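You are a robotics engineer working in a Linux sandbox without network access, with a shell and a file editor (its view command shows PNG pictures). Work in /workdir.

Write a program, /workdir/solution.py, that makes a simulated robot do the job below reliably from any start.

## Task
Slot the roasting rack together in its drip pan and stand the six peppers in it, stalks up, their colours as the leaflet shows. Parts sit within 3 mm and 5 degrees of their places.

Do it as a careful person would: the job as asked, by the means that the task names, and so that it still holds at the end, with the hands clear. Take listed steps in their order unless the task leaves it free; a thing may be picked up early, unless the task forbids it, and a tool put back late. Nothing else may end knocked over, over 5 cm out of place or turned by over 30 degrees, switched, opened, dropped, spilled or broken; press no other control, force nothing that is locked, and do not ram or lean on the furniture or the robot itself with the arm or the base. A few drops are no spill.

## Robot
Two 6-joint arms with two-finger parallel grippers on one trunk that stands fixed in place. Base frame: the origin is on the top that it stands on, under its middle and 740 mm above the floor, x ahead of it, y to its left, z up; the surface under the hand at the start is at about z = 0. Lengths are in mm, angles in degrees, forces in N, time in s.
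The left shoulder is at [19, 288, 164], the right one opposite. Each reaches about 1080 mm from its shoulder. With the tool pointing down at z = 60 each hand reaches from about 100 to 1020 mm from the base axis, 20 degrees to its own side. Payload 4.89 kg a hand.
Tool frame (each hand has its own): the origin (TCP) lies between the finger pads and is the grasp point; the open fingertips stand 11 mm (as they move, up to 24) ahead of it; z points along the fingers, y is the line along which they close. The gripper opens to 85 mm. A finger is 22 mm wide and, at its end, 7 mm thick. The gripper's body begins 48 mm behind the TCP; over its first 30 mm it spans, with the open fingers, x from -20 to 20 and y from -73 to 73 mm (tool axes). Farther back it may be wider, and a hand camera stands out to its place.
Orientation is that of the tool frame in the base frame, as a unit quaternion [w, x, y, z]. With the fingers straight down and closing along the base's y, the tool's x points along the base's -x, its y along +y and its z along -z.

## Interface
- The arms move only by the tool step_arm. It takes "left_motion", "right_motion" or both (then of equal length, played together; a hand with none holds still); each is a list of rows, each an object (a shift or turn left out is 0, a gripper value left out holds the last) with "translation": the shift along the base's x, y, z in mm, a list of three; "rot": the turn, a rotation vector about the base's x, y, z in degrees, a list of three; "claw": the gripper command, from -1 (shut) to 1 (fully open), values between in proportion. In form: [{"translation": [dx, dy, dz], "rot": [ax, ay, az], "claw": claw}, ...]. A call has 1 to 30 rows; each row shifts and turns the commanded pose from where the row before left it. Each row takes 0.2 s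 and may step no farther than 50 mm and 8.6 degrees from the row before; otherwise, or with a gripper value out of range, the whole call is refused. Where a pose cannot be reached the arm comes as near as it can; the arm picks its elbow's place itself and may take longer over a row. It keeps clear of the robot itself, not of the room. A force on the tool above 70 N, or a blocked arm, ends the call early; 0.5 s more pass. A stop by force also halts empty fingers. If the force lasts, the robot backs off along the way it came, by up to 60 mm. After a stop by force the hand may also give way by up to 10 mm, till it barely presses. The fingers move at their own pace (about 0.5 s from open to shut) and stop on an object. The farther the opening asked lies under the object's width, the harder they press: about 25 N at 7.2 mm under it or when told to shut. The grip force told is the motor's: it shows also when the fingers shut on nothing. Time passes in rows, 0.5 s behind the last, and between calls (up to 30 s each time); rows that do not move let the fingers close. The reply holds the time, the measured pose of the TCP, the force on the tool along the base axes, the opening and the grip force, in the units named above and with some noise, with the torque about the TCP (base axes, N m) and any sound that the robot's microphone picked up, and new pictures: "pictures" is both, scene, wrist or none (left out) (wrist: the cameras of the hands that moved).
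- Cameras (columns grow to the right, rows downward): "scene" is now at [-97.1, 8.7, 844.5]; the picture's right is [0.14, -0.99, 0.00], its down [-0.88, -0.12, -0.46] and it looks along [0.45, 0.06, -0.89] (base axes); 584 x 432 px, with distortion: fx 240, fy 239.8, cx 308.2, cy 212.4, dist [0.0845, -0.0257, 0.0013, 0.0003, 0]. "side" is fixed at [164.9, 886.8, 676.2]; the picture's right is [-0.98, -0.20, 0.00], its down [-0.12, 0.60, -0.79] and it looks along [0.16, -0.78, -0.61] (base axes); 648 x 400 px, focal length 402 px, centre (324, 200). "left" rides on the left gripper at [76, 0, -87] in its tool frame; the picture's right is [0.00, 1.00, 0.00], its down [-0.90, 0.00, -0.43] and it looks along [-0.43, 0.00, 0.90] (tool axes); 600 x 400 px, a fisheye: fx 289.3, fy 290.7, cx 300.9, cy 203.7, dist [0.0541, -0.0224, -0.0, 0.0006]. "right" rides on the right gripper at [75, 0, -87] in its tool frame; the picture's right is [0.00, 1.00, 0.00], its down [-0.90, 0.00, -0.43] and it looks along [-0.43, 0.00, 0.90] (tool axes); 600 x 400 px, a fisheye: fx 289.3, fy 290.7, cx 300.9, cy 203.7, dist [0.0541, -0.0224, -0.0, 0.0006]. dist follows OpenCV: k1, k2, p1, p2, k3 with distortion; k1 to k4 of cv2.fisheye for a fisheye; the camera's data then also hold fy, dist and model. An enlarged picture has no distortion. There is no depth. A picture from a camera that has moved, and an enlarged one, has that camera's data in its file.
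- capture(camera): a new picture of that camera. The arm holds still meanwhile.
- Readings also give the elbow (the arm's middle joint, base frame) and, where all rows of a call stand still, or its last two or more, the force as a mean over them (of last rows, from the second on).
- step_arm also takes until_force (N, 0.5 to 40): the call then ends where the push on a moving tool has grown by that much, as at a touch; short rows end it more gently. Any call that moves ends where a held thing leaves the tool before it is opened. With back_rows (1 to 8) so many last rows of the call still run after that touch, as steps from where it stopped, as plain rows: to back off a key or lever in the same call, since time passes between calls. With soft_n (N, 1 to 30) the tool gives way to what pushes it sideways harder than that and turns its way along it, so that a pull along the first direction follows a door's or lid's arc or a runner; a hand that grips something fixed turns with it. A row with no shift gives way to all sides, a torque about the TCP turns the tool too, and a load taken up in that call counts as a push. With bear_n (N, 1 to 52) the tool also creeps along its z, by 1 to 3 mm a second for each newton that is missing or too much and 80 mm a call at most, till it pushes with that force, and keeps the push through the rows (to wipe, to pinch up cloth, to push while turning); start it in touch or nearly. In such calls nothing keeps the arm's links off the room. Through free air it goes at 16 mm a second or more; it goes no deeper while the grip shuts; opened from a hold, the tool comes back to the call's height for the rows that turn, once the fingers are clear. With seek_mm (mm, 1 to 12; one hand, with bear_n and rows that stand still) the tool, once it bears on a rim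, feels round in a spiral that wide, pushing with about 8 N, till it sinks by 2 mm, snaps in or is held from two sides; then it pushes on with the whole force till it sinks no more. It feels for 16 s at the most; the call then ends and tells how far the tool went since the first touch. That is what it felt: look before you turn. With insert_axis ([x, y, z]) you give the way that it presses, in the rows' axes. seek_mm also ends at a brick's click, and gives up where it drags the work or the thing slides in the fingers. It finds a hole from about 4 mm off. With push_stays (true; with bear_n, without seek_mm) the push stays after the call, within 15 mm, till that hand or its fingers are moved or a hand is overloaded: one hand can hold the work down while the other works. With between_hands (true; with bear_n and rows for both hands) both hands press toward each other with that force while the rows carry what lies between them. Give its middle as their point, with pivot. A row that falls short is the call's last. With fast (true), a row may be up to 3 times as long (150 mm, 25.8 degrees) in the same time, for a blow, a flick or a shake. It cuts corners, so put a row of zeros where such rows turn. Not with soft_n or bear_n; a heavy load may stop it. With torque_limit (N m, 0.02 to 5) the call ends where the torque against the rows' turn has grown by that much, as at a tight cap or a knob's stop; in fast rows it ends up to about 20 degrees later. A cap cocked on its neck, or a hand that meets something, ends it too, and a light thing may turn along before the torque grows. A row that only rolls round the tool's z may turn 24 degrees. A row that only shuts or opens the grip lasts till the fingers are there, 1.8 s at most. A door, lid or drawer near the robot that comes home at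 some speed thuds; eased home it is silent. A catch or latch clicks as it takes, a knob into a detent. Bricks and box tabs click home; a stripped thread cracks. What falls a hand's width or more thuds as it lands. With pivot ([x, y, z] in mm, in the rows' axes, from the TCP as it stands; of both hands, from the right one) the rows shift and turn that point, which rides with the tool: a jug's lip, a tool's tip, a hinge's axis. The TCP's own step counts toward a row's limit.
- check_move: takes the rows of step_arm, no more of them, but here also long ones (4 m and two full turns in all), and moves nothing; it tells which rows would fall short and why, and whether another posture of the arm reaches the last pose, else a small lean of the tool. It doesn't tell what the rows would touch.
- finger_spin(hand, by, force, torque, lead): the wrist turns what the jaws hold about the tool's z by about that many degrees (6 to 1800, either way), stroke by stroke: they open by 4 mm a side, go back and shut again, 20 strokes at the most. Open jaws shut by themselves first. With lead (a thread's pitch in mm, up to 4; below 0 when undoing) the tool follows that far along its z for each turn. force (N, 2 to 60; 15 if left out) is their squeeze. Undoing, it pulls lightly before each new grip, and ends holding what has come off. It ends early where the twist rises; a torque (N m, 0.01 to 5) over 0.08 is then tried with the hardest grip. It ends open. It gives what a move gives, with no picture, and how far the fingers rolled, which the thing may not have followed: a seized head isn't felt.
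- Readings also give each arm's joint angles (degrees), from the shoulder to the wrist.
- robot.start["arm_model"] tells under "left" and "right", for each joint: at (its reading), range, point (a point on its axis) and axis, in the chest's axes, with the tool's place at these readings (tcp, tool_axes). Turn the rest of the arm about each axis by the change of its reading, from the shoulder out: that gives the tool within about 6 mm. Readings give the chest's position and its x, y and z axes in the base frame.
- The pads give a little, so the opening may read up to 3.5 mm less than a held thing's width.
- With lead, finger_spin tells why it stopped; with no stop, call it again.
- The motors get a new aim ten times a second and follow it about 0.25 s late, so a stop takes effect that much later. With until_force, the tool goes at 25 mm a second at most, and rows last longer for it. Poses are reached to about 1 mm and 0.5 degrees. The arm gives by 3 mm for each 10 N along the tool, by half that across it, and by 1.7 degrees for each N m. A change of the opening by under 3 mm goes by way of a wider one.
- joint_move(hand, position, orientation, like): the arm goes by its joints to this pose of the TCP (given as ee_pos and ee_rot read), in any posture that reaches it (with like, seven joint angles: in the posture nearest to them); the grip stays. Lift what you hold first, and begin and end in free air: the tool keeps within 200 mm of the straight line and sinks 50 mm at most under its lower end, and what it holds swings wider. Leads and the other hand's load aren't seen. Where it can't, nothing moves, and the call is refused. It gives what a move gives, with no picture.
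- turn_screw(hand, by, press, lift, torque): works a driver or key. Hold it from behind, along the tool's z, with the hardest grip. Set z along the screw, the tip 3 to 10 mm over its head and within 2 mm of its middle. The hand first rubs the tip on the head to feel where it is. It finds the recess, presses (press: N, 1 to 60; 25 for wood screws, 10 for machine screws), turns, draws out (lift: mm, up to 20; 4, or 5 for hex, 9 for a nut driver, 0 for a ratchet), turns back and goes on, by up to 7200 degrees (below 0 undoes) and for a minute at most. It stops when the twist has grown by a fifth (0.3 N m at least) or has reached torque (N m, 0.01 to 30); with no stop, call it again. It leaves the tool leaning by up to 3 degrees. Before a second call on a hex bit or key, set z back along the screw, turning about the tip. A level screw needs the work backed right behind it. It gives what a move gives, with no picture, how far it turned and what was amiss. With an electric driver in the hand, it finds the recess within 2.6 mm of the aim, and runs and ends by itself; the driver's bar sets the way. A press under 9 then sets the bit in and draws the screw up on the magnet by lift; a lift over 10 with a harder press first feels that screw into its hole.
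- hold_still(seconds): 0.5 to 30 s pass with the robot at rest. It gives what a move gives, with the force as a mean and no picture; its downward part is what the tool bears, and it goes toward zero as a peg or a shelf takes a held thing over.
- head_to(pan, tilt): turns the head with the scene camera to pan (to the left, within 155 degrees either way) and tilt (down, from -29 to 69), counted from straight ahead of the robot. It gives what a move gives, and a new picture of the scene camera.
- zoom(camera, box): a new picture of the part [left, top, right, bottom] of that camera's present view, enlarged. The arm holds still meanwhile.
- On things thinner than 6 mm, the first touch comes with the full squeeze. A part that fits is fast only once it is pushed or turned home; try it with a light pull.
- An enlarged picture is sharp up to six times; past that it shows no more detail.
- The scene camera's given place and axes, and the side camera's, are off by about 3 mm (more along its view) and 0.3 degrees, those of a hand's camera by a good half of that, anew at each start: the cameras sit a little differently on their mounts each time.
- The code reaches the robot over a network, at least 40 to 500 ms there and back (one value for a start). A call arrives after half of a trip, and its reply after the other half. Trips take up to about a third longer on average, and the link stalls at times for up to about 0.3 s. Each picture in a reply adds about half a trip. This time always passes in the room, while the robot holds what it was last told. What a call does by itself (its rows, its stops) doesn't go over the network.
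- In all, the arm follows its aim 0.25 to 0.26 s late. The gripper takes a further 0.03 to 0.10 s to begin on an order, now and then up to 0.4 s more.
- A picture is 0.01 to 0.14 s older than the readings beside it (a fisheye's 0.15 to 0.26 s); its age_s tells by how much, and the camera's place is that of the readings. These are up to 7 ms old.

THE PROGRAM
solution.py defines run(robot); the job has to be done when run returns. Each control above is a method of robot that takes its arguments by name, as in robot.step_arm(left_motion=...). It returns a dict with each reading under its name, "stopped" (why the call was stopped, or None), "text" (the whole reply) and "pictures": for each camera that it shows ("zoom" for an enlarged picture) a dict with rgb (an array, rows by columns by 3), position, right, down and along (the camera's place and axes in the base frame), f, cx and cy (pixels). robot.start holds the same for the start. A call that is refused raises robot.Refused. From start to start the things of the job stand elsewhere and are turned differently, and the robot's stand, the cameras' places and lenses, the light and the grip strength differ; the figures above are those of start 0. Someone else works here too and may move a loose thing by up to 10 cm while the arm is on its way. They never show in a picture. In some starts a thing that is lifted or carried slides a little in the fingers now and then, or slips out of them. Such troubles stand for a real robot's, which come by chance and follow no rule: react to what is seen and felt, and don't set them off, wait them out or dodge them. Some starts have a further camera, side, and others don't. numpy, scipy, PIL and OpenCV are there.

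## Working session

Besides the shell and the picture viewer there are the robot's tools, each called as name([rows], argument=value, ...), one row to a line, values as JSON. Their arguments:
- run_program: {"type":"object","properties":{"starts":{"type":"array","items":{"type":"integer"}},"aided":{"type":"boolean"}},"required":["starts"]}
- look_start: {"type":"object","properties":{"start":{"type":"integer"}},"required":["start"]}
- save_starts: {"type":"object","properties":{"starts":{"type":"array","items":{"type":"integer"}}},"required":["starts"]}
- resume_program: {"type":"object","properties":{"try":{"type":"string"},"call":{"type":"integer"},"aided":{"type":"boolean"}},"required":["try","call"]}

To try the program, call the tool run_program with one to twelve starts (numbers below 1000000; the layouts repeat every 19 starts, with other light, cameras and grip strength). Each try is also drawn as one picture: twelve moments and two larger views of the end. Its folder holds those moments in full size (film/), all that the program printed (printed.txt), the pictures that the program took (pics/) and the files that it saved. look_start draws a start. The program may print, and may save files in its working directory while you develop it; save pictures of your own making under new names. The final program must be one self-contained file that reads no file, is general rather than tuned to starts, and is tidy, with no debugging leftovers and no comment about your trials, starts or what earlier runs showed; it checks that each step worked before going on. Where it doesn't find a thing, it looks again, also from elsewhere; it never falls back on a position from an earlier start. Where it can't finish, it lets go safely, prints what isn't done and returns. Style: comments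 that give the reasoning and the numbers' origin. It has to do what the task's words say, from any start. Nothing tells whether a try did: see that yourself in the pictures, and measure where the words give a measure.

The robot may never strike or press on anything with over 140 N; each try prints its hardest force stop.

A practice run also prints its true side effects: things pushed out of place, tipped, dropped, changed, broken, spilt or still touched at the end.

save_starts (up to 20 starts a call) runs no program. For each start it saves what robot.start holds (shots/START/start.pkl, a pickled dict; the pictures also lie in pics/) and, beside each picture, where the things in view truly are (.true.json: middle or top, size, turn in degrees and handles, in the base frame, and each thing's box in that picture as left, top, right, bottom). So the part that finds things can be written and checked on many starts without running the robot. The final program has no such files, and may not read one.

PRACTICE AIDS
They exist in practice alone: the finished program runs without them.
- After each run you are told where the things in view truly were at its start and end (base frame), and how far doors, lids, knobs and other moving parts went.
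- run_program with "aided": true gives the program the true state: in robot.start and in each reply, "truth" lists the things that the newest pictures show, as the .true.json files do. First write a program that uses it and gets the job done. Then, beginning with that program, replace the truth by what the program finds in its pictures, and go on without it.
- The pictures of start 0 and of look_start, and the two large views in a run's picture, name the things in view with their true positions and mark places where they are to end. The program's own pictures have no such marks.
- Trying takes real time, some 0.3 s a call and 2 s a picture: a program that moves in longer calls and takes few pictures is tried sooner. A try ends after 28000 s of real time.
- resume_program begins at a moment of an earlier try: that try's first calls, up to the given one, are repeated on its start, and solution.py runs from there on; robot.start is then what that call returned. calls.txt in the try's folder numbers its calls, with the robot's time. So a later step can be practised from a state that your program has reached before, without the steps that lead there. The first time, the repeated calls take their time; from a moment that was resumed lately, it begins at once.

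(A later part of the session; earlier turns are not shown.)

```bash
cd /workdir; ls; wc -l src/*.py; cat src/80_job.py
```

```text
all.txt
dev
pics
runs
shots
solution.py
src
start0
   150 src/10_geom.py
   290 src/20_kin.py
   233 src/30_hand.py
   121 src/40_parts.py
   147 src/45_shapes.py
   272 src/50_vision.py
   111 src/55_search.py
   272 src/60_plan.py
   354 src/70_shop.py
   294 src/80_job.py
  2244 total


# --------------------------------------------------------------------------------------------
# The job
# --------------------------------------------------------------------------------------------

# Aims beside the seat, in the part's own axes. The plate's slots have only 1 mm of play to each side.
DITHER = ((0, 0), (0, 0), (1.5, 0), (-1.5, 0), (0, 1.5), (0, -1.5))


class Job:
    def __init__(self, robot):
        self.shop = Workshop(robot)
        self.troubles = 0  # since the last grasp
        self.inspected = False

    def holder(self):
        return next((hand for hand in self.shop.hands if hand.part), None)

    # ---- Getting hold of a part

    def take(self, hand, part, pose, grasp):
        """Grips the part, lying or held out by the other hand, after a last look from close by."""
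        shop = self.shop
        hand.travel(backed(pose @ grasp.pose, APPROACH), shop.obstacles(), grasp.opening)
        if hand.other.part:
            shop.measure(hand.other, shop.both_views(hand, part.middle()))
        else:
            hand.rest()
            pictures = [shop.photograph(hand), shop.photograph(hand, part.middle())]
            fit = fit_loosely(part, pose, pictures, shop.boxes(part), RESTING)
            if fit.good:
                part.pose = fit.pose
            elif part.last_seen is None or not part.within(part.last_seen, 4.0, 4.0):
                part.lose()  # unless a search has only just confirmed this place
                raise Setback(f"the {part.name} is not where it was")
        tool = part.nearest(part.pose, pose) @ grasp.pose
        way = [hand.pose, backed(tool, APPROACH), tool]
        if hand.reaches(way, shop.boxes(part), grasp.opening, other=hand.other.joints) < -2:
            raise Setback(f"the {part.name} has shifted too far for this grasp")
        if hand.creep(backed, tool, np.array([APPROACH, 24, 8, 0]) + 6 * grasp.by_touch):
            self.miss(hand, part, "touched something short of")
        if grasp.by_touch and hand.feel(backed(hand.aim, -10.0), 4.0, 1.0):
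            hand.go(backed(hand.aim, 0.8 + fingertip(grasp.width) - fingertip(grasp.opening)))
        hand.set_opening(SQUEEZE[part.kind])
        if not SQUEEZE[part.kind] + 1.5 < hand.opening < grasp.width + 4:
            hand.set_opening(grasp.opening)
            self.miss(hand, part, "did not close on")
        hand.part, hand.grip, self.troubles = part, grasp.pose, 0
        part.pose = hand.pose @ inverse(hand.grip)

    @staticmethod
    def miss(hand, part, how):
        if not hand.other.part:
            part.lose()
        raise Setback(f"the {hand.side} hand {how} the {part.name}")

    def fetch(self, name, seat):
        """Picks up the easiest part of this name; but first one that lies in the pan, being in the way."""
        shop = self.shop
        parts = [part for part in shop.lying() if part.name == name]
        parts = [part for part in parts if box_distance(part.middle() * [1, 1, 0], shop.pan.boxes()) < 10] or parts
        for part in parts:
            if part.within(shop.pan.pose @ seat, 10.0, 20.0) and self.accept(part, seat, shop.look_at_rack()):
                return
        for plan in (Planner.direct, Planner.indirect):
            picks = [(pick, part) for part in parts if (pick := plan(Planner(shop, part, seat), part.pose))]
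            if picks:
                (_, hand, pose, grasp, way_out), part = min(picks, key=lambda option: option[0].cost)
                shop.park(hand.other)
                self.take(hand, part, pose, grasp)
                for step in way_out:
                    hand.go(moved(hand.aim, step), 10.0)
                return
        for part in parts:
            part.lose()
        raise Setback(f"no {name} lies within reach")

    def hand_over(self, giver, planner, pose, grasp):
        shop, part = self.shop, giver.part
        shop.park(giver.other)
        giver.travel(pose @ giver.grip, shop.obstacles(part))
        shop.observe(giver, giver.aim)  # with no view of its own, the taker's last look has to do
        shop.measure(giver, shop.both_views(giver, part.middle()))
        if not (side_by_side(giver.grip, grasp.pose) and planner.can_meet(giver, giver.grip, grasp, part.pose, 0.0)):
            raise Setback(f"the {part.name} has slid too far for this hand-over")
        self.take(giver.other, part, part.pose, grasp)
        giver.let_go()

    def lay_down(self, hand, pose):
        shop, part = self.shop, hand.part
        shop.park(hand.other)
        place, obstacles = pose @ hand.grip, shop.obstacles(part)
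        hand.travel(hand.hover(raised(place, LIFT), obstacles), obstacles)
        shop.observe(hand, hand.aim, [place])
        with contextlib.suppress(Setback):  # unmeasured, it still goes down by touch
            shop.measure(hand, shop.both_views(hand, part.middle()))
        exact = part.nearest(pose) @ hand.grip
        if hand.reaches([raised(exact, LIFT), exact], shop.boxes(part), hand.loose, other=hand.other.joints) > -2:
            place = exact
        if not hand.creep(raised, place, (LIFT, 35, 28, 22)):
            hand.feel(raised(hand.aim, -24.0), 4.0, 1.5)
        hand.let_go()
        part.pose = pose

    # ---- Seating it

    def deliver(self, hand, seat):
        """Seats the part if this grip allows it, or else brings about a better grip."""
        planner = Planner(self.shop, hand.part, seat)
        if self.troubles < 4:
            if placing := planner.placing(hand, hand.grip, hand.loose):
                return self.insert(hand, seat, placing[1])
            if meeting := planner.hand_over(hand, hand.grip, False) or planner.hand_over(hand, hand.grip, True):
                return self.hand_over(hand, planner, *meeting)
        place = planner.better_place(hand, hand.grip, hand.loose)
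        return self.put_down(hand) if place is None else self.lay_down(hand, place)

    def put_down(self, hand):
        """Lays the part where such a part lay before or, failing that, anywhere on the boards."""
        part, planner = hand.part, Planner(self.shop, hand.part)
        for pose in itertools.chain(planner.free_places(hand, hand.grip, hand.loose), planner.any_places(hand)):
            with contextlib.suppress(NoWay):
                self.lay_down(hand, pose)
                part.lose()  # it may have fallen over
                return
        raise Setback(f"there is no place to put the {part.name} down")

    def insert(self, hand, seat, wanted):
        """Holds the part over its seat, measures it against the pan, and feels it down."""
        shop, part = self.shop, hand.part
        place, low = wanted @ hand.grip, ENTRY[part.kind] + HOVER
        shop.park(hand.other)
        hand.travel(hand.hover(raised(place, low), shop.obstacles(part)), shop.obstacles(part))
        if not shop.observe(hand, raised(place, low), [place, backed(place, APPROACH)]):
            raise Setback(f"the {hand.other.side} hand finds no view of the {part.name}")
        if self.height(part, seat) > low + 15:
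            hand.go(raised(self.take_aim(hand, seat), low), 7.0)
        for aside in DITHER:
            if self.lower(hand, seat, self.take_aim(hand, seat, aside)):
                break
            self.lift_clear(hand, wanted)
        else:
            raise Setback(f"the {part.name} does not go in")
        hand.let_go()
        if not (self.accept(part, seat, shop.follow_pan(shop.both_views(hand, part.middle())))
                or self.accept(part, seat, shop.look_at_rack())):
            part.lose()
            raise Setback(f"the {part.name} is not seen to sit in its place")

    def take_aim(self, hand, seat, aside=(0, 0)):
        """Measures the part against the pan; returns the tool's pose with the part in its seat."""
        shop, part = self.shop, hand.part
        between = (part.middle() + part.middle(shop.pan.pose @ seat)) / 2
        shop.measure(hand, shop.follow_pan(shop.both_views(hand, between)))
        wanted = part.nearest(shop.pan.pose @ seat)
        self.lift_clear(hand, wanted)
        place = wanted @ shift(*aside) @ hand.grip
        if hand.reaches(way_in(part, place), shop.boxes(part), hand.loose, other=hand.other.joints) < -1:
            raise Setback(f"the {part.name} has slid too far to be seated from here")
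        return place

    @staticmethod
    def lift_clear(hand, wanted):
        """Raises the part till no corner of it hangs down into the rack."""
        lacking = ENTRY[hand.part.kind] + 8 + hand.part.lowest(wanted) - hand.part.lowest()
        if lacking > 2:
            hand.go(raised(hand.aim, lacking), 4.0)

    def height(self, part, seat):
        return (part.middle() - part.middle(self.shop.pan.pose @ seat))[2]

    def lower(self, hand, seat, place):
        """Feels the part down into its seat; returns whether it is then far enough in to be let go.

        A sheet let go early jams, so it is taken right home: gently, then harder past a lead-in."""
        shop, part = self.shop, hand.part
        heights = ENTRY[part.kind] + np.array([20, 15, 10, 6, 3])
        if part.colour:
            hand.creep(raised, place, [*heights[::2], *DROP["pepper"] + np.array([22, 12, 6, 3, 0])])
            return self.height(part, seat) < 2 * DROP["pepper"]
        if hand.creep(raised, place, heights):
            return False
        for force in (4.0, 4.0, 7.0):
            hand.feel(raised(hand.aim, -2.5 - self.height(part, seat)), force, 1.2)
            shop.measure(hand, shop.follow_pan(shop.both_views(hand, part.middle())))
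            if part.within(shop.pan.pose @ seat, 2.0, 2.5):
                return True
            height = self.height(part, seat)
            if height > ENTRY[part.kind] - 2 and not part.within(raised(shop.pan.pose @ seat, height), 1.0, 3.0):
                break  # it stands on the rim
        return False

    def accept(self, part, seat, pictures):
        """Counts the part as seated if the pictures show it so."""
        pan = self.shop.pan
        if self.shop.sits(part, seat, pictures):
            part.seat, part.pose = seat, pan.pose @ seat
            pan.riders.append(part)
        return part.seat is seat

    # ---- The whole

    def recover(self):
        """After a setback: owns up to what has been dropped, and takes the hands out of the work."""
        for hand in self.shop.hands:
            if hand.part and not hand.feels_part():
                part, hand.part = hand.part, None
                if hand.other.part is not part:
                    part.lose()
        for hand in sorted(self.shop.hands, key=lambda hand: -hand.pose[2, 3]):
            with contextlib.suppress(Setback):  # one that is blocked must not keep the other there
                hand.rise(self.shop.boxes(hand.part))

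    def persist(self, action, is_done, tries):
        """Repeats an action till its aim is met, recovering from setbacks; returns whether it is."""
        upset, self.shop.setbacks = False, 0
        for _ in range(tries):
            if is_done() and not upset:
                break
            try:
                if upset:
                    self.recover()
                upset = False
                if not is_done():
                    action()
            except Setback as trouble:
                print(f"Setback: {trouble}.")
                upset, self.troubles = True, self.troubles + 1
                self.shop.setbacks += 1
        return is_done()

    def advance(self, name, seat):
        """The next step toward filling the seat."""
        self.shop.find_missing()
        self.shop.choose_parking()
        if hand := self.holder():
            self.deliver(hand, seat)
        else:
            self.fetch(name, seat)

    def inspect(self):
        """Looks the rack over. A pepper that has been disturbed since is due to be set again.

        The plate hides the sheets that it rests on, and speaks for them."""
        shop = self.shop
        shop.find_missing()
        pictures = shop.look_at_rack()
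        for part in [rider for rider in shop.pan.riders if rider.kind in ("plate", "pepper")]:
            if shop.sits(part, part.seat, pictures):
                continue
            if part.colour:
                shop.pan.riders.remove(part)
                part.seat = None
                part.lose()
            else:
                print("A last look does not confirm that the plate still sits in its place.")
        self.inspected = True

    def steps(self, holes=range(len(HOLES))):
        """The leaflet's steps, each as the name of a part and its seat. It leaves the peppers' order free."""
        colours = self.shop.colours or ["unknown"] * len(HOLES)
        return ([(kind, seat) for kind in STEEL for seat in SEATS[kind]]
                + [(f"{colours[hole]} pepper", SEATS["pepper"][hole]) for hole in holes])

    def fill(self, name, seat):
        """Does one step, if it is not done and such a part is to be had; returns whether it is done."""
        shop = self.shop
        if not shop.is_filled(seat) and any(part.name == name and part.seat is None for part in shop.pieces):
            self.persist(functools.partial(self.advance, name, seat), functools.partial(shop.is_filled, seat), 20)
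            self.persist(lambda: self.put_down(self.holder()), lambda: not self.holder(), 3)
        return shop.is_filled(seat)

    def build(self):
        """Goes through the steps; steel that is missing ends it, as all that follows rests on it."""
        if all(self.fill(*step) for step in self.steps(holes=())) and self.shop.pan.pose is not None:
            for step in self.steps(filling_order(self.shop)):
                self.fill(*step)


def run(robot):
    job = Job(robot)
    shop = job.shop
    if job.persist(shop.survey, lambda: bool(shop.homes), 4):
        for _ in range(3):
            job.build()
            job.inspected = False
            job.persist(job.inspect, lambda: job.inspected, 3)
            if all(part.seat is not None for part in shop.pieces):
                break
    for hand in shop.hands:
        job.persist(functools.partial(shop.park, hand), lambda hand=hand: shop.is_parked(hand), 3)
    left = [name for name, seat in job.steps() if not shop.is_filled(seat)]
    print("Not in place: " + ", ".join(left) + "." if left else "The rack is built and the peppers stand in it.")
```

```bash
cd /workdir; cat src/70_shop.py
```

```text
# --------------------------------------------------------------------------------------------
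# The workshop: what is known of where things are, and the looking that keeps it true
# --------------------------------------------------------------------------------------------

TABLE = box(np.eye(4), (-50, 650), (-550, 800), (-10, 10))
LOOKOUTS = np.array([(300, 440, 0), (320, -150, 0), (280, 150, 0), (150, -350, 0), (450, 650, 0)], float)
# Views: the bearings from the thing to the camera that suit (or any), the elevation, the distance.
OVERVIEWS = [((), 88, 400), ((0,), 55, 330)]
CLOSE_VIEWS = [((), 85, 260), ((0, 180), 50, 260), ((90, 270), 50, 260)]
# From all round, near and far, so that a camera's shift can be told from its turn.
PAN_VIEWS = [((0,), 60, 250), ((120,), 60, 250), ((240,), 60, 250), ((), 85, 180), ((), 38, 330)]

# Spreads along and about a thing's own axes: at rest as it should lie, fallen, and in its seat.
RESTING = {"end": ((4, 3, 0.3), (1, 0.3, 2)), "rail": ((4, 3, 0.3), (1, 0.2, 2)),
           "plate": ((4, 4, 1.2), (1, 1, 2)), "pepper": ((0.6, 3, 3), (5, 1, 0))}
FLAT_ON_TABLE = (4, 4, 0), (0, 0, 2)
FALLEN = {"end": ((5, 5, 5), (15, 5, 5)), "rail": ((5, 5, 5), (20, 3, 3)),
          "plate": ((5, 5, 5), (6, 6, 4)), "pepper": ((5, 5, 5), (8, 8, 0))}
SEATED = {"end": ((1.5, 1.5, 3), (3, 2, 1)), "rail": ((1.5, 1.5, 3), (4, 2, 1)),
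          "plate": ((1.5, 1.5, 3), (3, 2, 1)), "pepper": ((0.4, 0.4, 3), (8, 8, 0))}
# Along and about the tool's axes: between flat pads a sheet can only slide and pivot.
PINCHED = (6, 0.25, 6), (0.3, 5, 0.3)
ROUND_IN_HAND = (6, 1, 6), (3, 6, 3)
# The sheets that stand in a board's holders, and how.
HOLDERS = {"rack board": ("rail", [shift(0, y, BOARD_TOP) for y in (-100, -52)]),
           "pepper board": ("end", [shift(x, 0, BOARD_TOP) @ turn(z=90) for x in (-115, -68)])}


def rests(part, level, fallen):
    """The ways in which a thing may lie on a level surface."""
    if part.kind == "pepper":  # its axis rises by 7 degrees to the stalk
        return [shift(z=level + 14) @ turn(y=83) @ shift(z=-MIDDLES["pepper"])]
    flat = [shift(z=level + 5) @ turn(x=90)] * (fallen and part.kind in ("end", "rail"))
    return [shift(z=level)] + flat


def fit_loosely(part, guess, pictures, boxes, spreads):
    guess = part.alike(guess)[0]
    fit = Fit(part, guess, freedom(guess, *spreads.get(part.kind, FLAT_ON_TABLE)), pictures, boxes)
    return refit_along(part, fit, pictures, boxes) if fit.support > UNLIKELY else fit


def round_about(place, reach):
    return box(shift(*place[:2]), (-reach, reach), (-reach, reach), (-10, 10))


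class Workshop:
    def __init__(self, robot):
        self.robot = robot
        self.hands = left, right = Hand(robot, "left"), Hand(robot, "right")
        left.other, right.other = right, left
        self.lenses = {camera: Picture(data, NO_LOAD, None) for camera, data in robot.start["pictures"].items()}
        self.leaflet, self.pan = Part("leaflet"), Part("pan")
        self.boards = [Part(kind) for kind in HOLDERS]
        self.pieces = ([Part(kind) for kind in ("plate", "end", "end", "rail", "rail")]
                       + [Part("pepper", colour) for colour in COLOURS * 2])
        self.colours = None  # for the holes, as the leaflet shows them
        self.homes = []  # the kind and the first place of each piece
        self.setbacks = 0  # in the present step
        self.random = np.random.default_rng(0)

    def jitter(self, count=None):
        """Random extra costs that grow as setbacks repeat, so that the same way is not tried again."""
        return self.random.uniform(0, 10 * np.clip(self.setbacks - 1, 0, 4), count)

    def boxes(self, *but):
        return [solid for part in [self.leaflet, self.pan] + self.boards + self.pieces
                if part.pose is not None and part not in but for solid in part.boxes()]

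    def obstacles(self, *but):
        """The boxes, and all the room that a thing might take up whose place is not known."""
        boxes = self.boxes(*but)
        if self.leaflet.pose is None:
            boxes.append(box(np.eye(4), (400, 900), (-600, 800), (0, 295)))
        if any(part.pose is None for part in [self.pan] + self.pieces):
            boxes.append(UNCHARTED)
        return boxes

    def lying(self):
        """The pieces that are known to be neither in a hand nor in the rack."""
        held = [hand.part for hand in self.hands]
        return [part for part in self.pieces if part.pose is not None and part.seat is None and part not in held]

    # ---- Pictures

    def photograph(self, hand=None, target=None):
        """A picture by a hand's camera or else the head's; with a target, enlarged round that."""
        camera = hand.side if hand else "scene"
        if target is None:
            data = self.robot.capture(camera=camera)["pictures"][camera]
        else:
            lens, half = self.lenses[camera], 140 if hand else 50
            if hand:
                target = apply(lens.pose @ inverse(hand.pose @ CAMERA_IN_TOOL), target)
            u, v = np.clip(lens.project(target), half, np.array(lens.rgb.shape[1::-1]) - half).astype(int).tolist()
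            data = self.robot.zoom(camera=camera, box=[u - half, v - half, u + half, v + half])["pictures"]["zoom"]
        arms = np.vstack([arm_balls(arm.side, arm.joints, arm.pose, arm.opening) for arm in self.hands])
        return Picture(data, arms, hand.mount if hand else None)

    @staticmethod
    def is_parked(hand):
        return np.abs(hand.joints - hand.parked).max() < 3

    def park(self, hand):
        if not self.is_parked(hand):
            hand.travel(skeleton(hand.side, hand.parked)[0][0], self.obstacles(hand.part), FULL_OPENING)

    def choose_parking(self):
        """Lets each arm wait turned so far inward that its housing keeps 20 mm off a part over the rack."""
        over_rack = box(self.pan.pose, (-110, 110), (-68, 68), (RACK_TOP, 200))
        postures = PARKED + np.outer(range(0, 70, 6), np.eye(6)[0])
        for hand in self.hands:
            room = housing_clearance(skeleton(hand.side, postures)[1], [over_rack])
            hand.parked = postures[np.minimum(room, 20).argmax()]

    def take_view(self, hand, points, view, boxes, to_come=(), faces=()):
        """Brings an empty hand's camera to where it sees the points; returns whether it could.

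        boxes may hide them; to_come are poses that the other hand must still be able to take;
        faces are the normals of planes that should not be seen edge-on."""
        bearings, elevation, distance = view
        poses, costs = [], []
        for bearing, higher, farther, roll in itertools.product(
                range(0, 360, 20), (0, -12, 12, 24), (0, 70, 160), (90, 270, 0, 180)):
            if elevation + higher <= 90:  # the target lies 12 degrees off the axis, away from the fingers
                poses.append(turn(z=bearing) @ turn(y=90 - elevation - higher) @ shift(z=distance + farther)
                             @ DOWN @ turn(z=roll) @ turn(x=-12))
                off = min((abs((bearing - wanted + 180) % 360 - 180) for wanted in bearings), default=0)
                costs.append(off + 1.5 * abs(higher) + farther / 4 + 15 * (roll % 180 == 0))
        cameras = shift(*points.mean(0)) @ np.array(poses)
        tools = cameras @ inverse(CAMERA_IN_TOOL)
        joints, obstacles, other = solve_all(hand.side, tools), self.obstacles(), hand.other
        obstacles += [solid for pose in to_come[:1] for solid in other.part.boxes(pose @ inverse(other.grip))]
        costs = costs + np.abs(joints - hand.joints).sum(1) / 15 + self.jitter(len(costs))
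        for normal in faces:
            costs += 200 * np.maximum(0.45 - np.abs(unit(cameras[:, :3, 3] - points.mean(0)) @ normal), 0)
        good = np.argsort(costs)[:np.isfinite(costs).sum()]
        for posture in [other.joints] + [solve_all(other.side, [pose]) for pose in to_come]:
            if len(good) and np.isfinite(posture).all():
                good = good[hand.clearance(joints[good], obstacles, 20.0, FULL_OPENING, other=posture) > 8]
        arm = arm_balls(other.side, other.joints, other.pose, other.opening)

        def cost(k):
            eye = cameras[k, :3, 3]
            return costs[k] + 100 * np.mean(behind_balls(eye, points, arm) | hidden(eye, points, boxes))

        for k in sorted(good[:80], key=cost)[:3]:
            with contextlib.suppress(NoWay):
                hand.travel(tools[k], obstacles, FULL_OPENING)
                hand.rest()
                return True
        return False

    def look_at(self, target, views, enlarged=False, hand=None):
        """Pictures of a place from these views, by the empty hand on its side unless one is named."""
        free = [hand] if hand else [hand for hand in self.hands[::1 if target[1] > 60 else -1] if not hand.part]
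        for hand in free:
            if not hand.other.part:
                self.park(hand.other)
            pictures = [self.photograph(hand, target if enlarged else None)
                        for view in views if self.take_view(hand, target[None], view, self.leaflet_boxes())]
            if pictures:
                return pictures
        return []

    def leaflet_boxes(self):
        return [] if self.leaflet.pose is None else self.leaflet.boxes()

    # ---- Finding things

    def is_possible(self, part, pose, pictures):
        """Whether a piece there would take up no other's room, and show its own colour."""
        if part not in self.pieces:
            return True
        balls = carried(pose, part.balls)[:, :3]
        taken = box_distance(balls, self.boxes(part, self.pan, *self.boards)) < 1.0
        return (taken.mean() < 0.25 and balls[:, 2].min() > -4
                and (not part.colour or has_its_colour(part, pose, pictures, self.boxes(part))))

    def candidates(self, part, pictures, area, level, fallen):
        """Fits of the thing at the places in the area where the pictures show something like it."""
        guesses = [guess for rest in rests(part, level, fallen)
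                   for guess in search(part, rest, pictures, self.leaflet_boxes(), area, 4)]
        # A sheet on its side, or a half-built rack, differs but little from itself turned round.
        guesses += [about(part.middle(guess), turn(z=180)) @ guess
                    for guess in guesses if part.riders or (lean(guess) > 45 and not part.colour)]
        return [fit_loosely(part, guess, pictures, self.boxes(part), FALLEN if fallen else RESTING)
                for guess in guesses]

    def find(self, parts, pictures, level):
        """Gives their places to those of the things that the pictures show lying as they should."""
        sorts = {part.name: part for part in parts}.values()
        fits = [(fit, sort.name) for sort in sorts for fit in self.candidates(sort, pictures, TABLE, level, False)]
        for fit, name in sorted(fits, key=lambda found: -found[0].support):
            part = next((part for part in parts if part.name == name and part.pose is None), None)
            if part and fit.good and self.is_possible(part, fit.pose, pictures):
                part.move_to(fit.pose)

    def find_boards(self, pictures):
        """A board is hard to tell from the table, so it is sought under the sheets that stand on it."""
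        for board in self.boards:
            kind, holders = HOLDERS[board.kind]
            guesses = [same @ inverse(holder) for sheet in self.lying() if sheet.kind == kind and lean(sheet.pose) < 8
                       for same in sheet.alike(sheet.pose) for holder in holders]
            guesses = [shift(*guess[:2, 3]) @ turn(z=heading(guess)) for guess in guesses]
            fits = [fit_loosely(board, guess, pictures, self.boxes(board), RESTING)
                    for guess in guesses + [board.pose] * (board.pose is not None)]
            best = max((fit for fit in fits if fit.seen > 80), key=lambda fit: fit.support, default=None)
            if best and (best.good or board.pose is None):
                board.pose = best.pose

    def review(self, pictures):
        """Follows the lying pieces that the pictures show, and gives up the places of those gone."""
        for part in self.lying():
            fit = fit_loosely(part, part.pose, pictures, self.boxes(part), RESTING)
            if fit.seen > 100 and fit.support > SURE and not part.within(fit.pose, 2.5, 2.5):
                part.pose = fit.pose
            elif fit.seen > 100 and fit.support < UNLIKELY:
                part.lose()

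    def locate(self, part):
        """Seeks a thing round its last place, then all over the table; returns whether it is found."""
        stations = [(place, OVERVIEWS) for place in LOOKOUTS]
        likely = [] if part.last_seen is None else [part.last_seen]
        if likely:
            stations.insert(0, (part.middle(part.last_seen) * [1, 1, 0], CLOSE_VIEWS))
        levels = [PAN_FLOOR] if part in self.pieces else [0.0]
        if part in self.pieces and self.pan.pose is not None:  # it may have fallen into or on to the rack
            likely += [self.pan.pose @ seat for seat in SEATS[part.kind] if not self.is_filled(seat)]
            levels += [RACK_TOP] * bool(self.pan.riders)
        for place, views in stations:
            pictures = self.look_at(place, views)
            if not pictures:
                continue
            self.review(pictures)
            fits = [fit_loosely(part, guess, pictures, self.boxes(part), FALLEN) for guess in likely]
            for level in levels:
                fits += self.candidates(part, pictures, round_about(place, 220), level, True)
            fits = [fit for fit in fits
                    if fit.support > UNLIKELY and fit.seen > 40 and self.is_possible(part, fit.pose, pictures)]
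            for fit in sorted(fits, key=lambda fit: -fit.support)[:2]:
                close = self.look_at(part.middle(fit.pose), CLOSE_VIEWS, True) or pictures
                fit = fit_loosely(part, fit.pose, close, self.boxes(part), FALLEN)
                if fit.good and self.is_possible(part, fit.pose, close):
                    part.move_to(fit.pose)
                    self.find_boards(pictures)
                    return True
        return False

    def find_missing(self):
        """Finds whatever is not known to be anywhere. The job goes on without a piece that is gone."""
        for thing in (self.leaflet, self.pan):
            if thing.pose is None and not self.locate(thing):
                raise Setback(f"the {thing.name} is nowhere to be seen")
        while part := next((part for part in self.pieces if part.pose is None), None):
            if not self.locate(part):
                print(f"One {part.name} is nowhere to be seen.")
                self.pieces.remove(part)

    def survey(self):
        """Finds everything, and on the way measures how the hand cameras sit on their mounts."""
        for hand in self.hands:
            self.park(hand)
        pictures = [self.photograph(hand) for hand in (None, *self.hands)]
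        for thing in (self.leaflet, self.pan):
            self.find([thing], pictures, 0.0)
            if thing.pose is None and not self.locate(thing):
                raise Setback(f"the {thing.name} is nowhere to be seen")
        self.colours = self.colours or self.read_leaflet()
        if not self.colours:
            raise Setback("the leaflet's colours cannot be made out")
        views = [self.look_at(self.pan.middle(), PAN_VIEWS, hand=hand) for hand in self.hands]
        mounts, fewest = calibrate(self.pan, views, self.leaflet_boxes())
        if fewest < 4:
            self.pan.lose()
            raise Setback("the views of the pan do not agree")
        for hand, mount in zip(self.hands, mounts):
            hand.mount = mount
        pictures = [picture for place in LOOKOUTS[1::-1] for picture in self.look_at(place, OVERVIEWS)]
        self.find(self.pieces, pictures, BOARD_TOP)
        self.find_boards(pictures)
        self.homes = [(part.kind, part.pose) for part in self.lying()]

    def read_leaflet(self):
        """The colours for the holes: through the head's camera, or else from nearer by."""
        panel = apply(self.leaflet.pose @ SHEET_OF_LEAFLET, [130, 60, 0])
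        colours = read_colours(self.photograph(None, panel), self.leaflet)
        for view in (((180,), 55, 300), ((140, 220), 45, 250), ((180,), 70, 220)):
            if not colours:
                pictures = self.look_at(panel, [view], True)
                colours = pictures and read_colours(pictures[0], self.leaflet)
        return colours

    # ---- Measuring

    def observe(self, hand, tool, to_come=()):
        """Brings the other hand's camera to look at the held part, as it will be at this tool pose.

        It looks square to the part's slipping, if it can get there. Returns whether it has a view."""
        part, pose = hand.part, tool @ inverse(hand.grip)
        bearing = heading((tool if part.colour else pose) @ turn(z=90))
        points = carried(pose, part.balls)[::1 if part.colour else 3, :3]
        faces = [tool[:3, 1]] + [pose[:3, 1]] * (not part.colour)
        view = (bearing, bearing + 180), 42, 280
        return self.take_view(hand.other, points, view, self.boxes(part), [tool, *to_come], faces)

    def both_views(self, hand, target):
        hand.rest()
        return [self.photograph(hand), self.photograph(hand.other, target)]

    def measure(self, hand, pictures):
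        """Finds out how the part now lies in the fingers."""
        part, fits = hand.part, []
        for slide, pivot in [(0, 0), *itertools.product((0, 20, -20), (14, -14, 28, -28)), (25, 0), (-25, 0)]:
            guess = hand.pose @ shift(x=slide) @ turn(y=pivot) @ inverse(hand.grip)
            free = freedom(hand.pose, *(ROUND_IN_HAND if part.colour else PINCHED), part.middle(guess) - hand.pose[:3, 3])
            fits.append(Fit(part, guess, free, pictures, self.boxes(part)))
            if fits[-1].good and fits[-1].support > SURE:
                break
        # Of two fits that are about as good, the smaller slip is the likelier.
        best = max(fits, key=lambda fit: (fit.good, fit.support - apart(part.pose, fit.pose)[1] / 500))
        best = refit_along(part, best, pictures, self.boxes(part))
        if not best.good:
            raise Setback(f"the pictures do not show how the {part.name} lies in the hand")
        part.pose, hand.grip = best.pose, inverse(best.pose) @ hand.pose

    def follow_pan(self, pictures):
        """Checks that the pan is where it was, follows it if nudged, and sets the pictures right by it."""
        pan, boxes = self.pan, self.boxes(self.pan, *self.pan.riders)
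        fit = fit_loosely(pan, pan.pose, pictures, boxes, RESTING)
        # Dark and half hidden, it shows weakly; but chance would not keep it just where it was.
        if not (fit.good or fit.support > UNLIKELY and pan.within(fit.pose, 2.0, 1.0)):
            pan.lose()
            raise Setback("the pan is not where it was")
        if not pan.within(fit.pose, 1.2, 0.6):  # less than that is the pictures' own error
            pan.move_to(fit.pose)
        Fit(pan, pan.pose, freedom(pan.pose, (0.1, 0.1, 0), (0, 0, 0.05)), pictures, boxes).align(pictures)
        return pictures

    def look_at_rack(self):
        return self.follow_pan(self.look_at(self.pan.middle() + 50 * UP, CLOSE_VIEWS, True))

    def is_filled(self, seat):
        return any(rider.seat is seat for rider in self.pan.riders)

    def sits(self, part, seat, pictures):
        """Whether the part is seen in its seat, with room for the errors of measuring.

        These are about 0.6 mm and 1 degree; and a pepper's lean shows a quarter less than it is."""
        wanted = self.pan.pose @ seat
        fit = Fit(part, wanted, freedom(wanted, *SEATED[part.kind]), pictures, self.boxes(part))
        return fit.good and part.within(wanted, 2.3, 2.9, fit.pose)
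```

```bash
cd /workdir; cat src/60_plan.py
```

```text
# --------------------------------------------------------------------------------------------
# Planning: which hand takes a part where, and how it gets to its seat
# --------------------------------------------------------------------------------------------

HALF_FINGER = 11.0


class Grasp(NamedTuple):
    cost: float
    pose: np.ndarray  # of the tool, in the part's frame
    width: float  # of the part between the pads
    opening: float  # on the way in
    by_touch: bool = False  # whether the fingertips have to go right down to what it lies on


def tipped(tilt, width):
    """From the fingertips' foremost corner to the tool, leaning in the plane of the pads."""
    return (shift(z=-HALF_FINGER * abs(np.sin(np.radians(tilt)))) @ turn(y=tilt)
            @ shift(z=-fingertip(width)))


@functools.cache
def standard_grasps(kind):
    """The ways to hold a part that do not depend on how it lies, the best first.

    Steel is pinched by its faces: best deep, square and near the middle, where its weight has no
    lever. A pepper is taken at its widest, from the stalk's side, with the pads 7 mm past its axis."""
    if kind == "pepper":
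        return [Grasp(abs(slant - 45) / 3 + flip / 40,
                      shift(z=64) @ turn(y=slant) @ DOWN @ turn(z=flip) @ shift(z=-16), 31.5, 39.0)
                for slant in (45, 60, 75, 83) for flip in (0, 180)]
    offsets, tips, tilts = {
        "end": ((0, 17, 34, 52), (36.0,), (0, 20, 40)),
        "rail": ((0, 15, 30, 45, 60, 75, 88, 98), (5.0, 15.5), (0, 15, 30, 40, 50, 60)),
        "plate": ((0,), (PLATE_THICKNESS + 2,), (0, 15, 30))}[kind]
    sides = [np.eye(4)] + [shift(z=SOLIDS[kind][0][2][1]) @ turn(y=180)] * (kind != "plate")
    own, grasps = Part(kind).boxes(np.eye(4)), []
    for x, tip, tilt, flip, side in itertools.product(
            {sign * x for x in offsets for sign in (1, -1)}, tips,
            {sign * tilt for tilt in tilts for sign in (1, -1)}, (0, 180), sides):
        pose = side @ shift(x, 0, tip) @ DOWN @ turn(z=flip) @ tipped(tilt, SHEET)
        lever = abs(apply(pose, [0, 0, 14])[0])
        balls = carried(pose, gripper_balls(24))
        if lever < 103 and (box_distance(balls[:, :3], own) - balls[:, 3]).min() > 1:
            grasps.append(Grasp(0.6 * lever + 0.4 * abs(tilt) + 0.8 * (tip - tips[0]), pose, 5.0, 24.0))
    return sorted(grasps, key=lambda grasp: grasp.cost)


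def clamps(part, boxes):
    """The ways to take a sheet that lies flat or leans low: across its width, from above."""
    if part.kind not in ("end", "rail") or abs(part.pose[2, 1]) < 0.6:
        return
    along = part.pose[:3, 0]
    across = unit(np.cross(UP, along))
    offsets = (33,) if part.kind == "end" else (0, 20, 40, 55, 68, 78, 98)
    for x in {sign * x for x in offsets for sign in (1, -1)}:
        corners = apply(part.pose, [(x, y, z) for y in (-2, 2) for z in SOLIDS[part.kind][0][2]])
        width, centre, lowest = np.ptp(corners @ across), corners.mean(0), corners[corners[:, 2].argmin()]
        low_boxes = [(pose, half) for pose, half in boxes if pose[2, 3] < lowest[2] + 3]
        support = ground(corners.mean(0, keepdims=True) * 0.1 + lowest * 0.9, low_boxes)[0]
        edge = support if lowest[2] < support + 3 else lowest[2]
        opening = min(width + 14, FULL_OPENING)
        fingers = centre + np.outer([-1, 1, -1, 1], across) * np.repeat([width, opening + 14], 2)[:, None] / 2
        centre[2] = max(ground(fingers, low_boxes).max() + 1.5, edge - 6)
        if centre[2] > edge + 2.5:  # the pads would pass over its edge
            continue
        for tilt, flip in itertools.product((0, 15, -15, 30, -30, 45, -45), (0, 180)):
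            tool = frame(centre, np.cross(across, along), along) @ turn(z=flip) @ tipped(tilt, width)
            yield Grasp(20 + 0.4 * abs(x) + abs(tilt), inverse(part.pose) @ tool, width, opening,
                        centre[2] > edge - 5)


def strain(joints):
    """A cost for joints within 12 degrees of their limits, where a small correction may not be possible."""
    return np.maximum(12 - np.minimum(joints - JOINT_LOW, JOINT_HIGH - joints), 0).sum()


def way_in(part, place):
    """The tool's poses from over a seat down to where the part is let go, and back out from there."""
    release = raised(place, DROP[part.kind])
    return [raised(place, ENTRY[part.kind] + HOVER), release, backed(release, APPROACH)]


def side_by_side(first, second):
    """Whether two hands can hold a sheet like this, and either can come and go."""
    pairs = (first, second), (backed(first, APPROACH), second), (first, backed(second, APPROACH))
    fingers = [apply(pose, [(0, 0, -20), (0, 0, 16)]) for pose in (first, second)]  # middle lines
    return (first[:3, 2] @ second[:3, 2] > -0.6 and segment_distance(*fingers) > 3 * HALF_FINGER
            and all(hands_clearance(*pair) > 4 for pair in pairs))


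# Where a sheet may be handed over, with z pointing up between the two hands; the squarest first.
MEETINGS = np.array([
    shift(*point) @ turn(z=z + 90) @ turn(x, y)
    for point in itertools.product((220, 300, 380), range(-200, 401, 100), (140, 200))
    for x, y, z in sorted(itertools.product((0, 25, -25), (0, 25, -25), range(-90, 91, 30)), key=np.linalg.norm)])


class Pick(NamedTuple):
    cost: float
    hand: Hand
    pose: np.ndarray  # of the part, as one of its look-alikes
    grasp: Grasp
    way_out: list  # the steps that lift it off its place


class Planner:
    """Plans for one part and one seat, with the other things where they now are."""

    def __init__(self, shop, part, seat=None):
        self.shop, self.part, self.boxes = shop, part, shop.boxes(part)
        self.seat = None if seat is None else shop.pan.pose @ seat
        self.known = {}

    def placings(self, hand, grip, opening):
        """The seat's look-alikes to which this grip can bring the part, each after its cost.

        With less than 3 mm of room, the errors may add up to an opening finger nudging the rack."""
        load = carried(inverse(grip), self.part.balls)
        for seat in self.part.alike(self.seat):
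            way = way_in(self.part, seat @ grip)
            room = hand.reaches(way[1:2], self.boxes, opening)
            if room > 0:
                room = min(hand.reaches(way, self.boxes, opening), hand.reaches(way[:2], [], opening, load))
            if room > 0:
                joints = solve_all(hand.side, way[1:2])[0]
                cramped = 3 * max(7 - room, 0) + 15 * max(3 - room, 0) + strain(joints)
                yield cramped + np.abs(joints - hand.joints).sum() / 40 + self.shop.jitter(), seat

    def placing(self, hand, grip, opening):
        """The best of those, or None."""
        key = hand.side, grip.tobytes()
            self.known[key] = min(self.placings(hand, grip, opening), key=lambda option: option[0], default=None)

    def picks(self, pose):
        """The ways to pick the part up from this pose, roughly the best first."""
        part, options = self.part, []
        for same in part.alike(pose) if part.colour else [pose]:
            for grasp in standard_grasps(part.kind) + list(clamps(part, self.boxes)):
                tool = same @ grasp.pose
                if tool[2, 2] < -0.3:
                    options.append((grasp.cost + 40 * abs(tool[2, 1]) + self.shop.jitter(), same, grasp, tool))
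        for cost, same, grasp, tool in sorted(options, key=lambda option: option[0]):
            for hand in self.shop.hands:
                room = hand.reaches([tool], self.boxes, grasp.width)
                if room > 0:
                    way = [backed(tool, APPROACH), tool, raised(tool, LIFT)]
                    room = min(room, hand.reaches(way, self.boxes, grasp.opening))
                load = carried(inverse(grasp.pose), part.balls)
                if room > 0 and (way_out := hand.way_out(tool, self.boxes, grasp.width, load)):
                    cramped = 3 * max(2.5 - room, 0) + strain(solve_all(hand.side, [tool])[0])
                    yield Pick(cost + cramped, hand, same, grasp, way_out)

    def direct(self, pose):
        """The best pick after which the same hand can seat the part, or None."""
        best = None
        for pick in self.picks(pose):
            if best and pick.cost > best.cost - 8:
                break
            placing = self.placing(pick.hand, pick.grasp.pose, pick.grasp.opening)
            if placing and (not best or pick.cost + placing[0] < best.cost):
                best = pick._replace(cost=pick.cost + placing[0])
        return best

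    def indirect(self, pose):
        """The best pick after which the part can be handed over or laid down better, or None."""
        picks = list(itertools.islice(self.picks(pose), 40))
        for and_back, pick in itertools.product((False, True), picks):
            if self.hand_over(pick.hand, pick.grasp.pose, and_back):
                return pick
        return next((pick for pick in picks[:8]
                     if self.better_place(pick.hand, pick.grasp.pose, pick.grasp.opening) is not None), None)

    def free_places(self, hand, grip, opening):
        """The poses in which the hand can lay the part where such a part lay before, nearest first."""
        part = self.part
        homes = [home for kind, home in self.shop.homes if kind == part.kind]
        for home in sorted(homes, key=lambda home: np.linalg.norm(part.middle(home) - part.middle())):
            for yaw in (0, 180, 30, 150, -30, -150, 90, -90) if part.colour else (0,):
                pose = about(part.middle(home), turn(z=yaw)) @ home
                balls = carried(raised(pose, 4.0 if part.colour else 16.0), part.balls)
                if (box_distance(balls[:, :3], self.boxes) - balls[:, 3]).min() < 1:
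                    continue
                for same in sorted(part.alike(pose), key=lambda same: (same @ grip)[2, 2])[:2]:
                    tool = same @ grip
                    if hand.reaches([raised(tool, LIFT), tool, backed(tool, APPROACH)], self.boxes, opening) > 0:
                        yield same
                        break

    def any_places(self, hand):
        """The poses in which the hand, fingers down, can rest the part on the boards; lowest first."""
        tools = []
        for (_, home), yaw in itertools.product(self.shop.homes, range(0, 360, 45)):
            tool = shift(*home[:2, 3]) @ turn(z=yaw) @ DOWN
            balls = carried(tool, np.vstack([hand.load, gripper_balls(round(hand.loose))]))
            tools.append(raised(tool, (ground(balls[:, :3], self.boxes) - balls[:, 2] + balls[:, 3]).max() + 2))
        for tool in sorted(tools, key=lambda tool: tool[2, 3]):
            if hand.reaches([raised(tool, LIFT), tool], self.boxes, hand.loose) > 0:
                yield tool @ inverse(hand.grip)

    def better_place(self, hand, grip, opening):
        """A free place from which the part can go straight to its seat, or None."""
        return next((pose for pose in self.free_places(hand, grip, opening) if self.direct(pose)), None)

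    def takeovers(self, giver, grip, and_back):
        """The grasps that leave room for the giver's and lead to the seat; if need be, by way of
        handing the part back."""
        for grasp in standard_grasps(self.part.kind):
            if not side_by_side(grip, grasp.pose):
                continue
            if self.placing(giver.other, grasp.pose, grasp.opening):
                yield grasp
            elif and_back and grasp.cost > 25 and next(self.takeovers(giver.other, grasp.pose, False), None):
                yield grasp

    def can_meet(self, giver, grip, grasp, pose, margin):
        give, take = pose @ grip, pose @ grasp.pose
        joints = solve_all(giver.side, [give]), solve_all(giver.other.side, [take])
        return (np.isfinite(joints).all()
                and giver.other.reaches([take, backed(take, APPROACH)], self.boxes, 40, other=joints[0]) > margin
                and giver.reaches([give, backed(give, APPROACH)], self.boxes, 45, other=joints[1]) > margin
                and giver.reaches([give], self.boxes, 45, carried(inverse(grip), self.part.balls)) > margin)

    def hand_over(self, giver, grip, and_back):
        """A pose of a sheet at which the other hand can take it, and that hand's grasp; or None.

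        The hands meet low and near to where the part is, each coming down from its own side."""
        if self.part.kind not in ("end", "rail"):
            return None
        away = np.linalg.norm(MEETINGS[:, :3, 3] - self.part.middle() * [1, 1, 0], axis=1)
        meetings = MEETINGS[np.argsort(away + 5 * self.shop.jitter(len(away)), kind="stable")]
        load = carried(inverse(grip), self.part.balls)
        for grasp in itertools.islice(self.takeovers(giver, grip, and_back), 0, 16, 2):
            wrists = backed(grip, 150)[:3, 3], backed(grasp.pose, 150)[:3, 3]
            poses = meetings @ inverse(frame(self.part.middle(np.eye(4)), -grip[:3, 2] - grasp.pose[:3, 2],
                                             (wrists[1] - wrists[0]) * MIRROR[giver.side][1]))
            poses = poses[((poses @ grip)[:, 2, 2] < 0.1) & ((poses @ grasp.pose)[:, 2, 2] < 0.1)]
            poses = poses[sweep_clearance(apply_all(poses, self.part.balls[:, :3])).min(1) > 0]
            give, take = solve_all(giver.side, poses @ grip), solve_all(giver.other.side, poses @ grasp.pose)
            fine = np.flatnonzero(np.isfinite(give + take).all(1))
            arms = skeleton(giver.side, give[fine])[1], skeleton(giver.other.side, take[fine])[1]
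            for pose in poses[fine[np.minimum(body_clearance(*arms), body_clearance(*arms[::-1])) > 3]][:150]:
                balls = carried(pose, self.part.balls)[:, :3]
                if (min(box_distance(balls, self.boxes).min(), balls[:, 2].min()) > 40
                        and swing_clearance((pose @ grip)[None], load, self.boxes)[0] > 0
                        and self.can_meet(giver, grip, grasp, pose, 3.0)):
                    return pose, grasp
        return None


def filling_order(shop):
    """The empty holes, in an order that leaves the hands room beside the peppers that stand already.

    It is worked out backward: last comes the hole that is reached in most good ways between all others."""
    pepper, seats = Part("pepper", COLOURS[0]), SEATS["pepper"]
    holes, order = [hole for hole, seat in enumerate(seats) if not shop.is_filled(seat)], []

    def ways(hole):
        planner = Planner(shop, pepper, seats[hole])
        for other in set(holes) - {hole}:
            planner.boxes += pepper.boxes(shop.pan.pose @ seats[other])
        return sum(np.exp(-cost / 20) for hand in shop.hands for grasp in standard_grasps("pepper")[::4]
                   for cost, _ in planner.placings(hand, grasp.pose, grasp.opening))

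    while len(holes) > 1:
        order.insert(0, max(holes, key=ways))
        holes.remove(order[0])
    return holes + order
```

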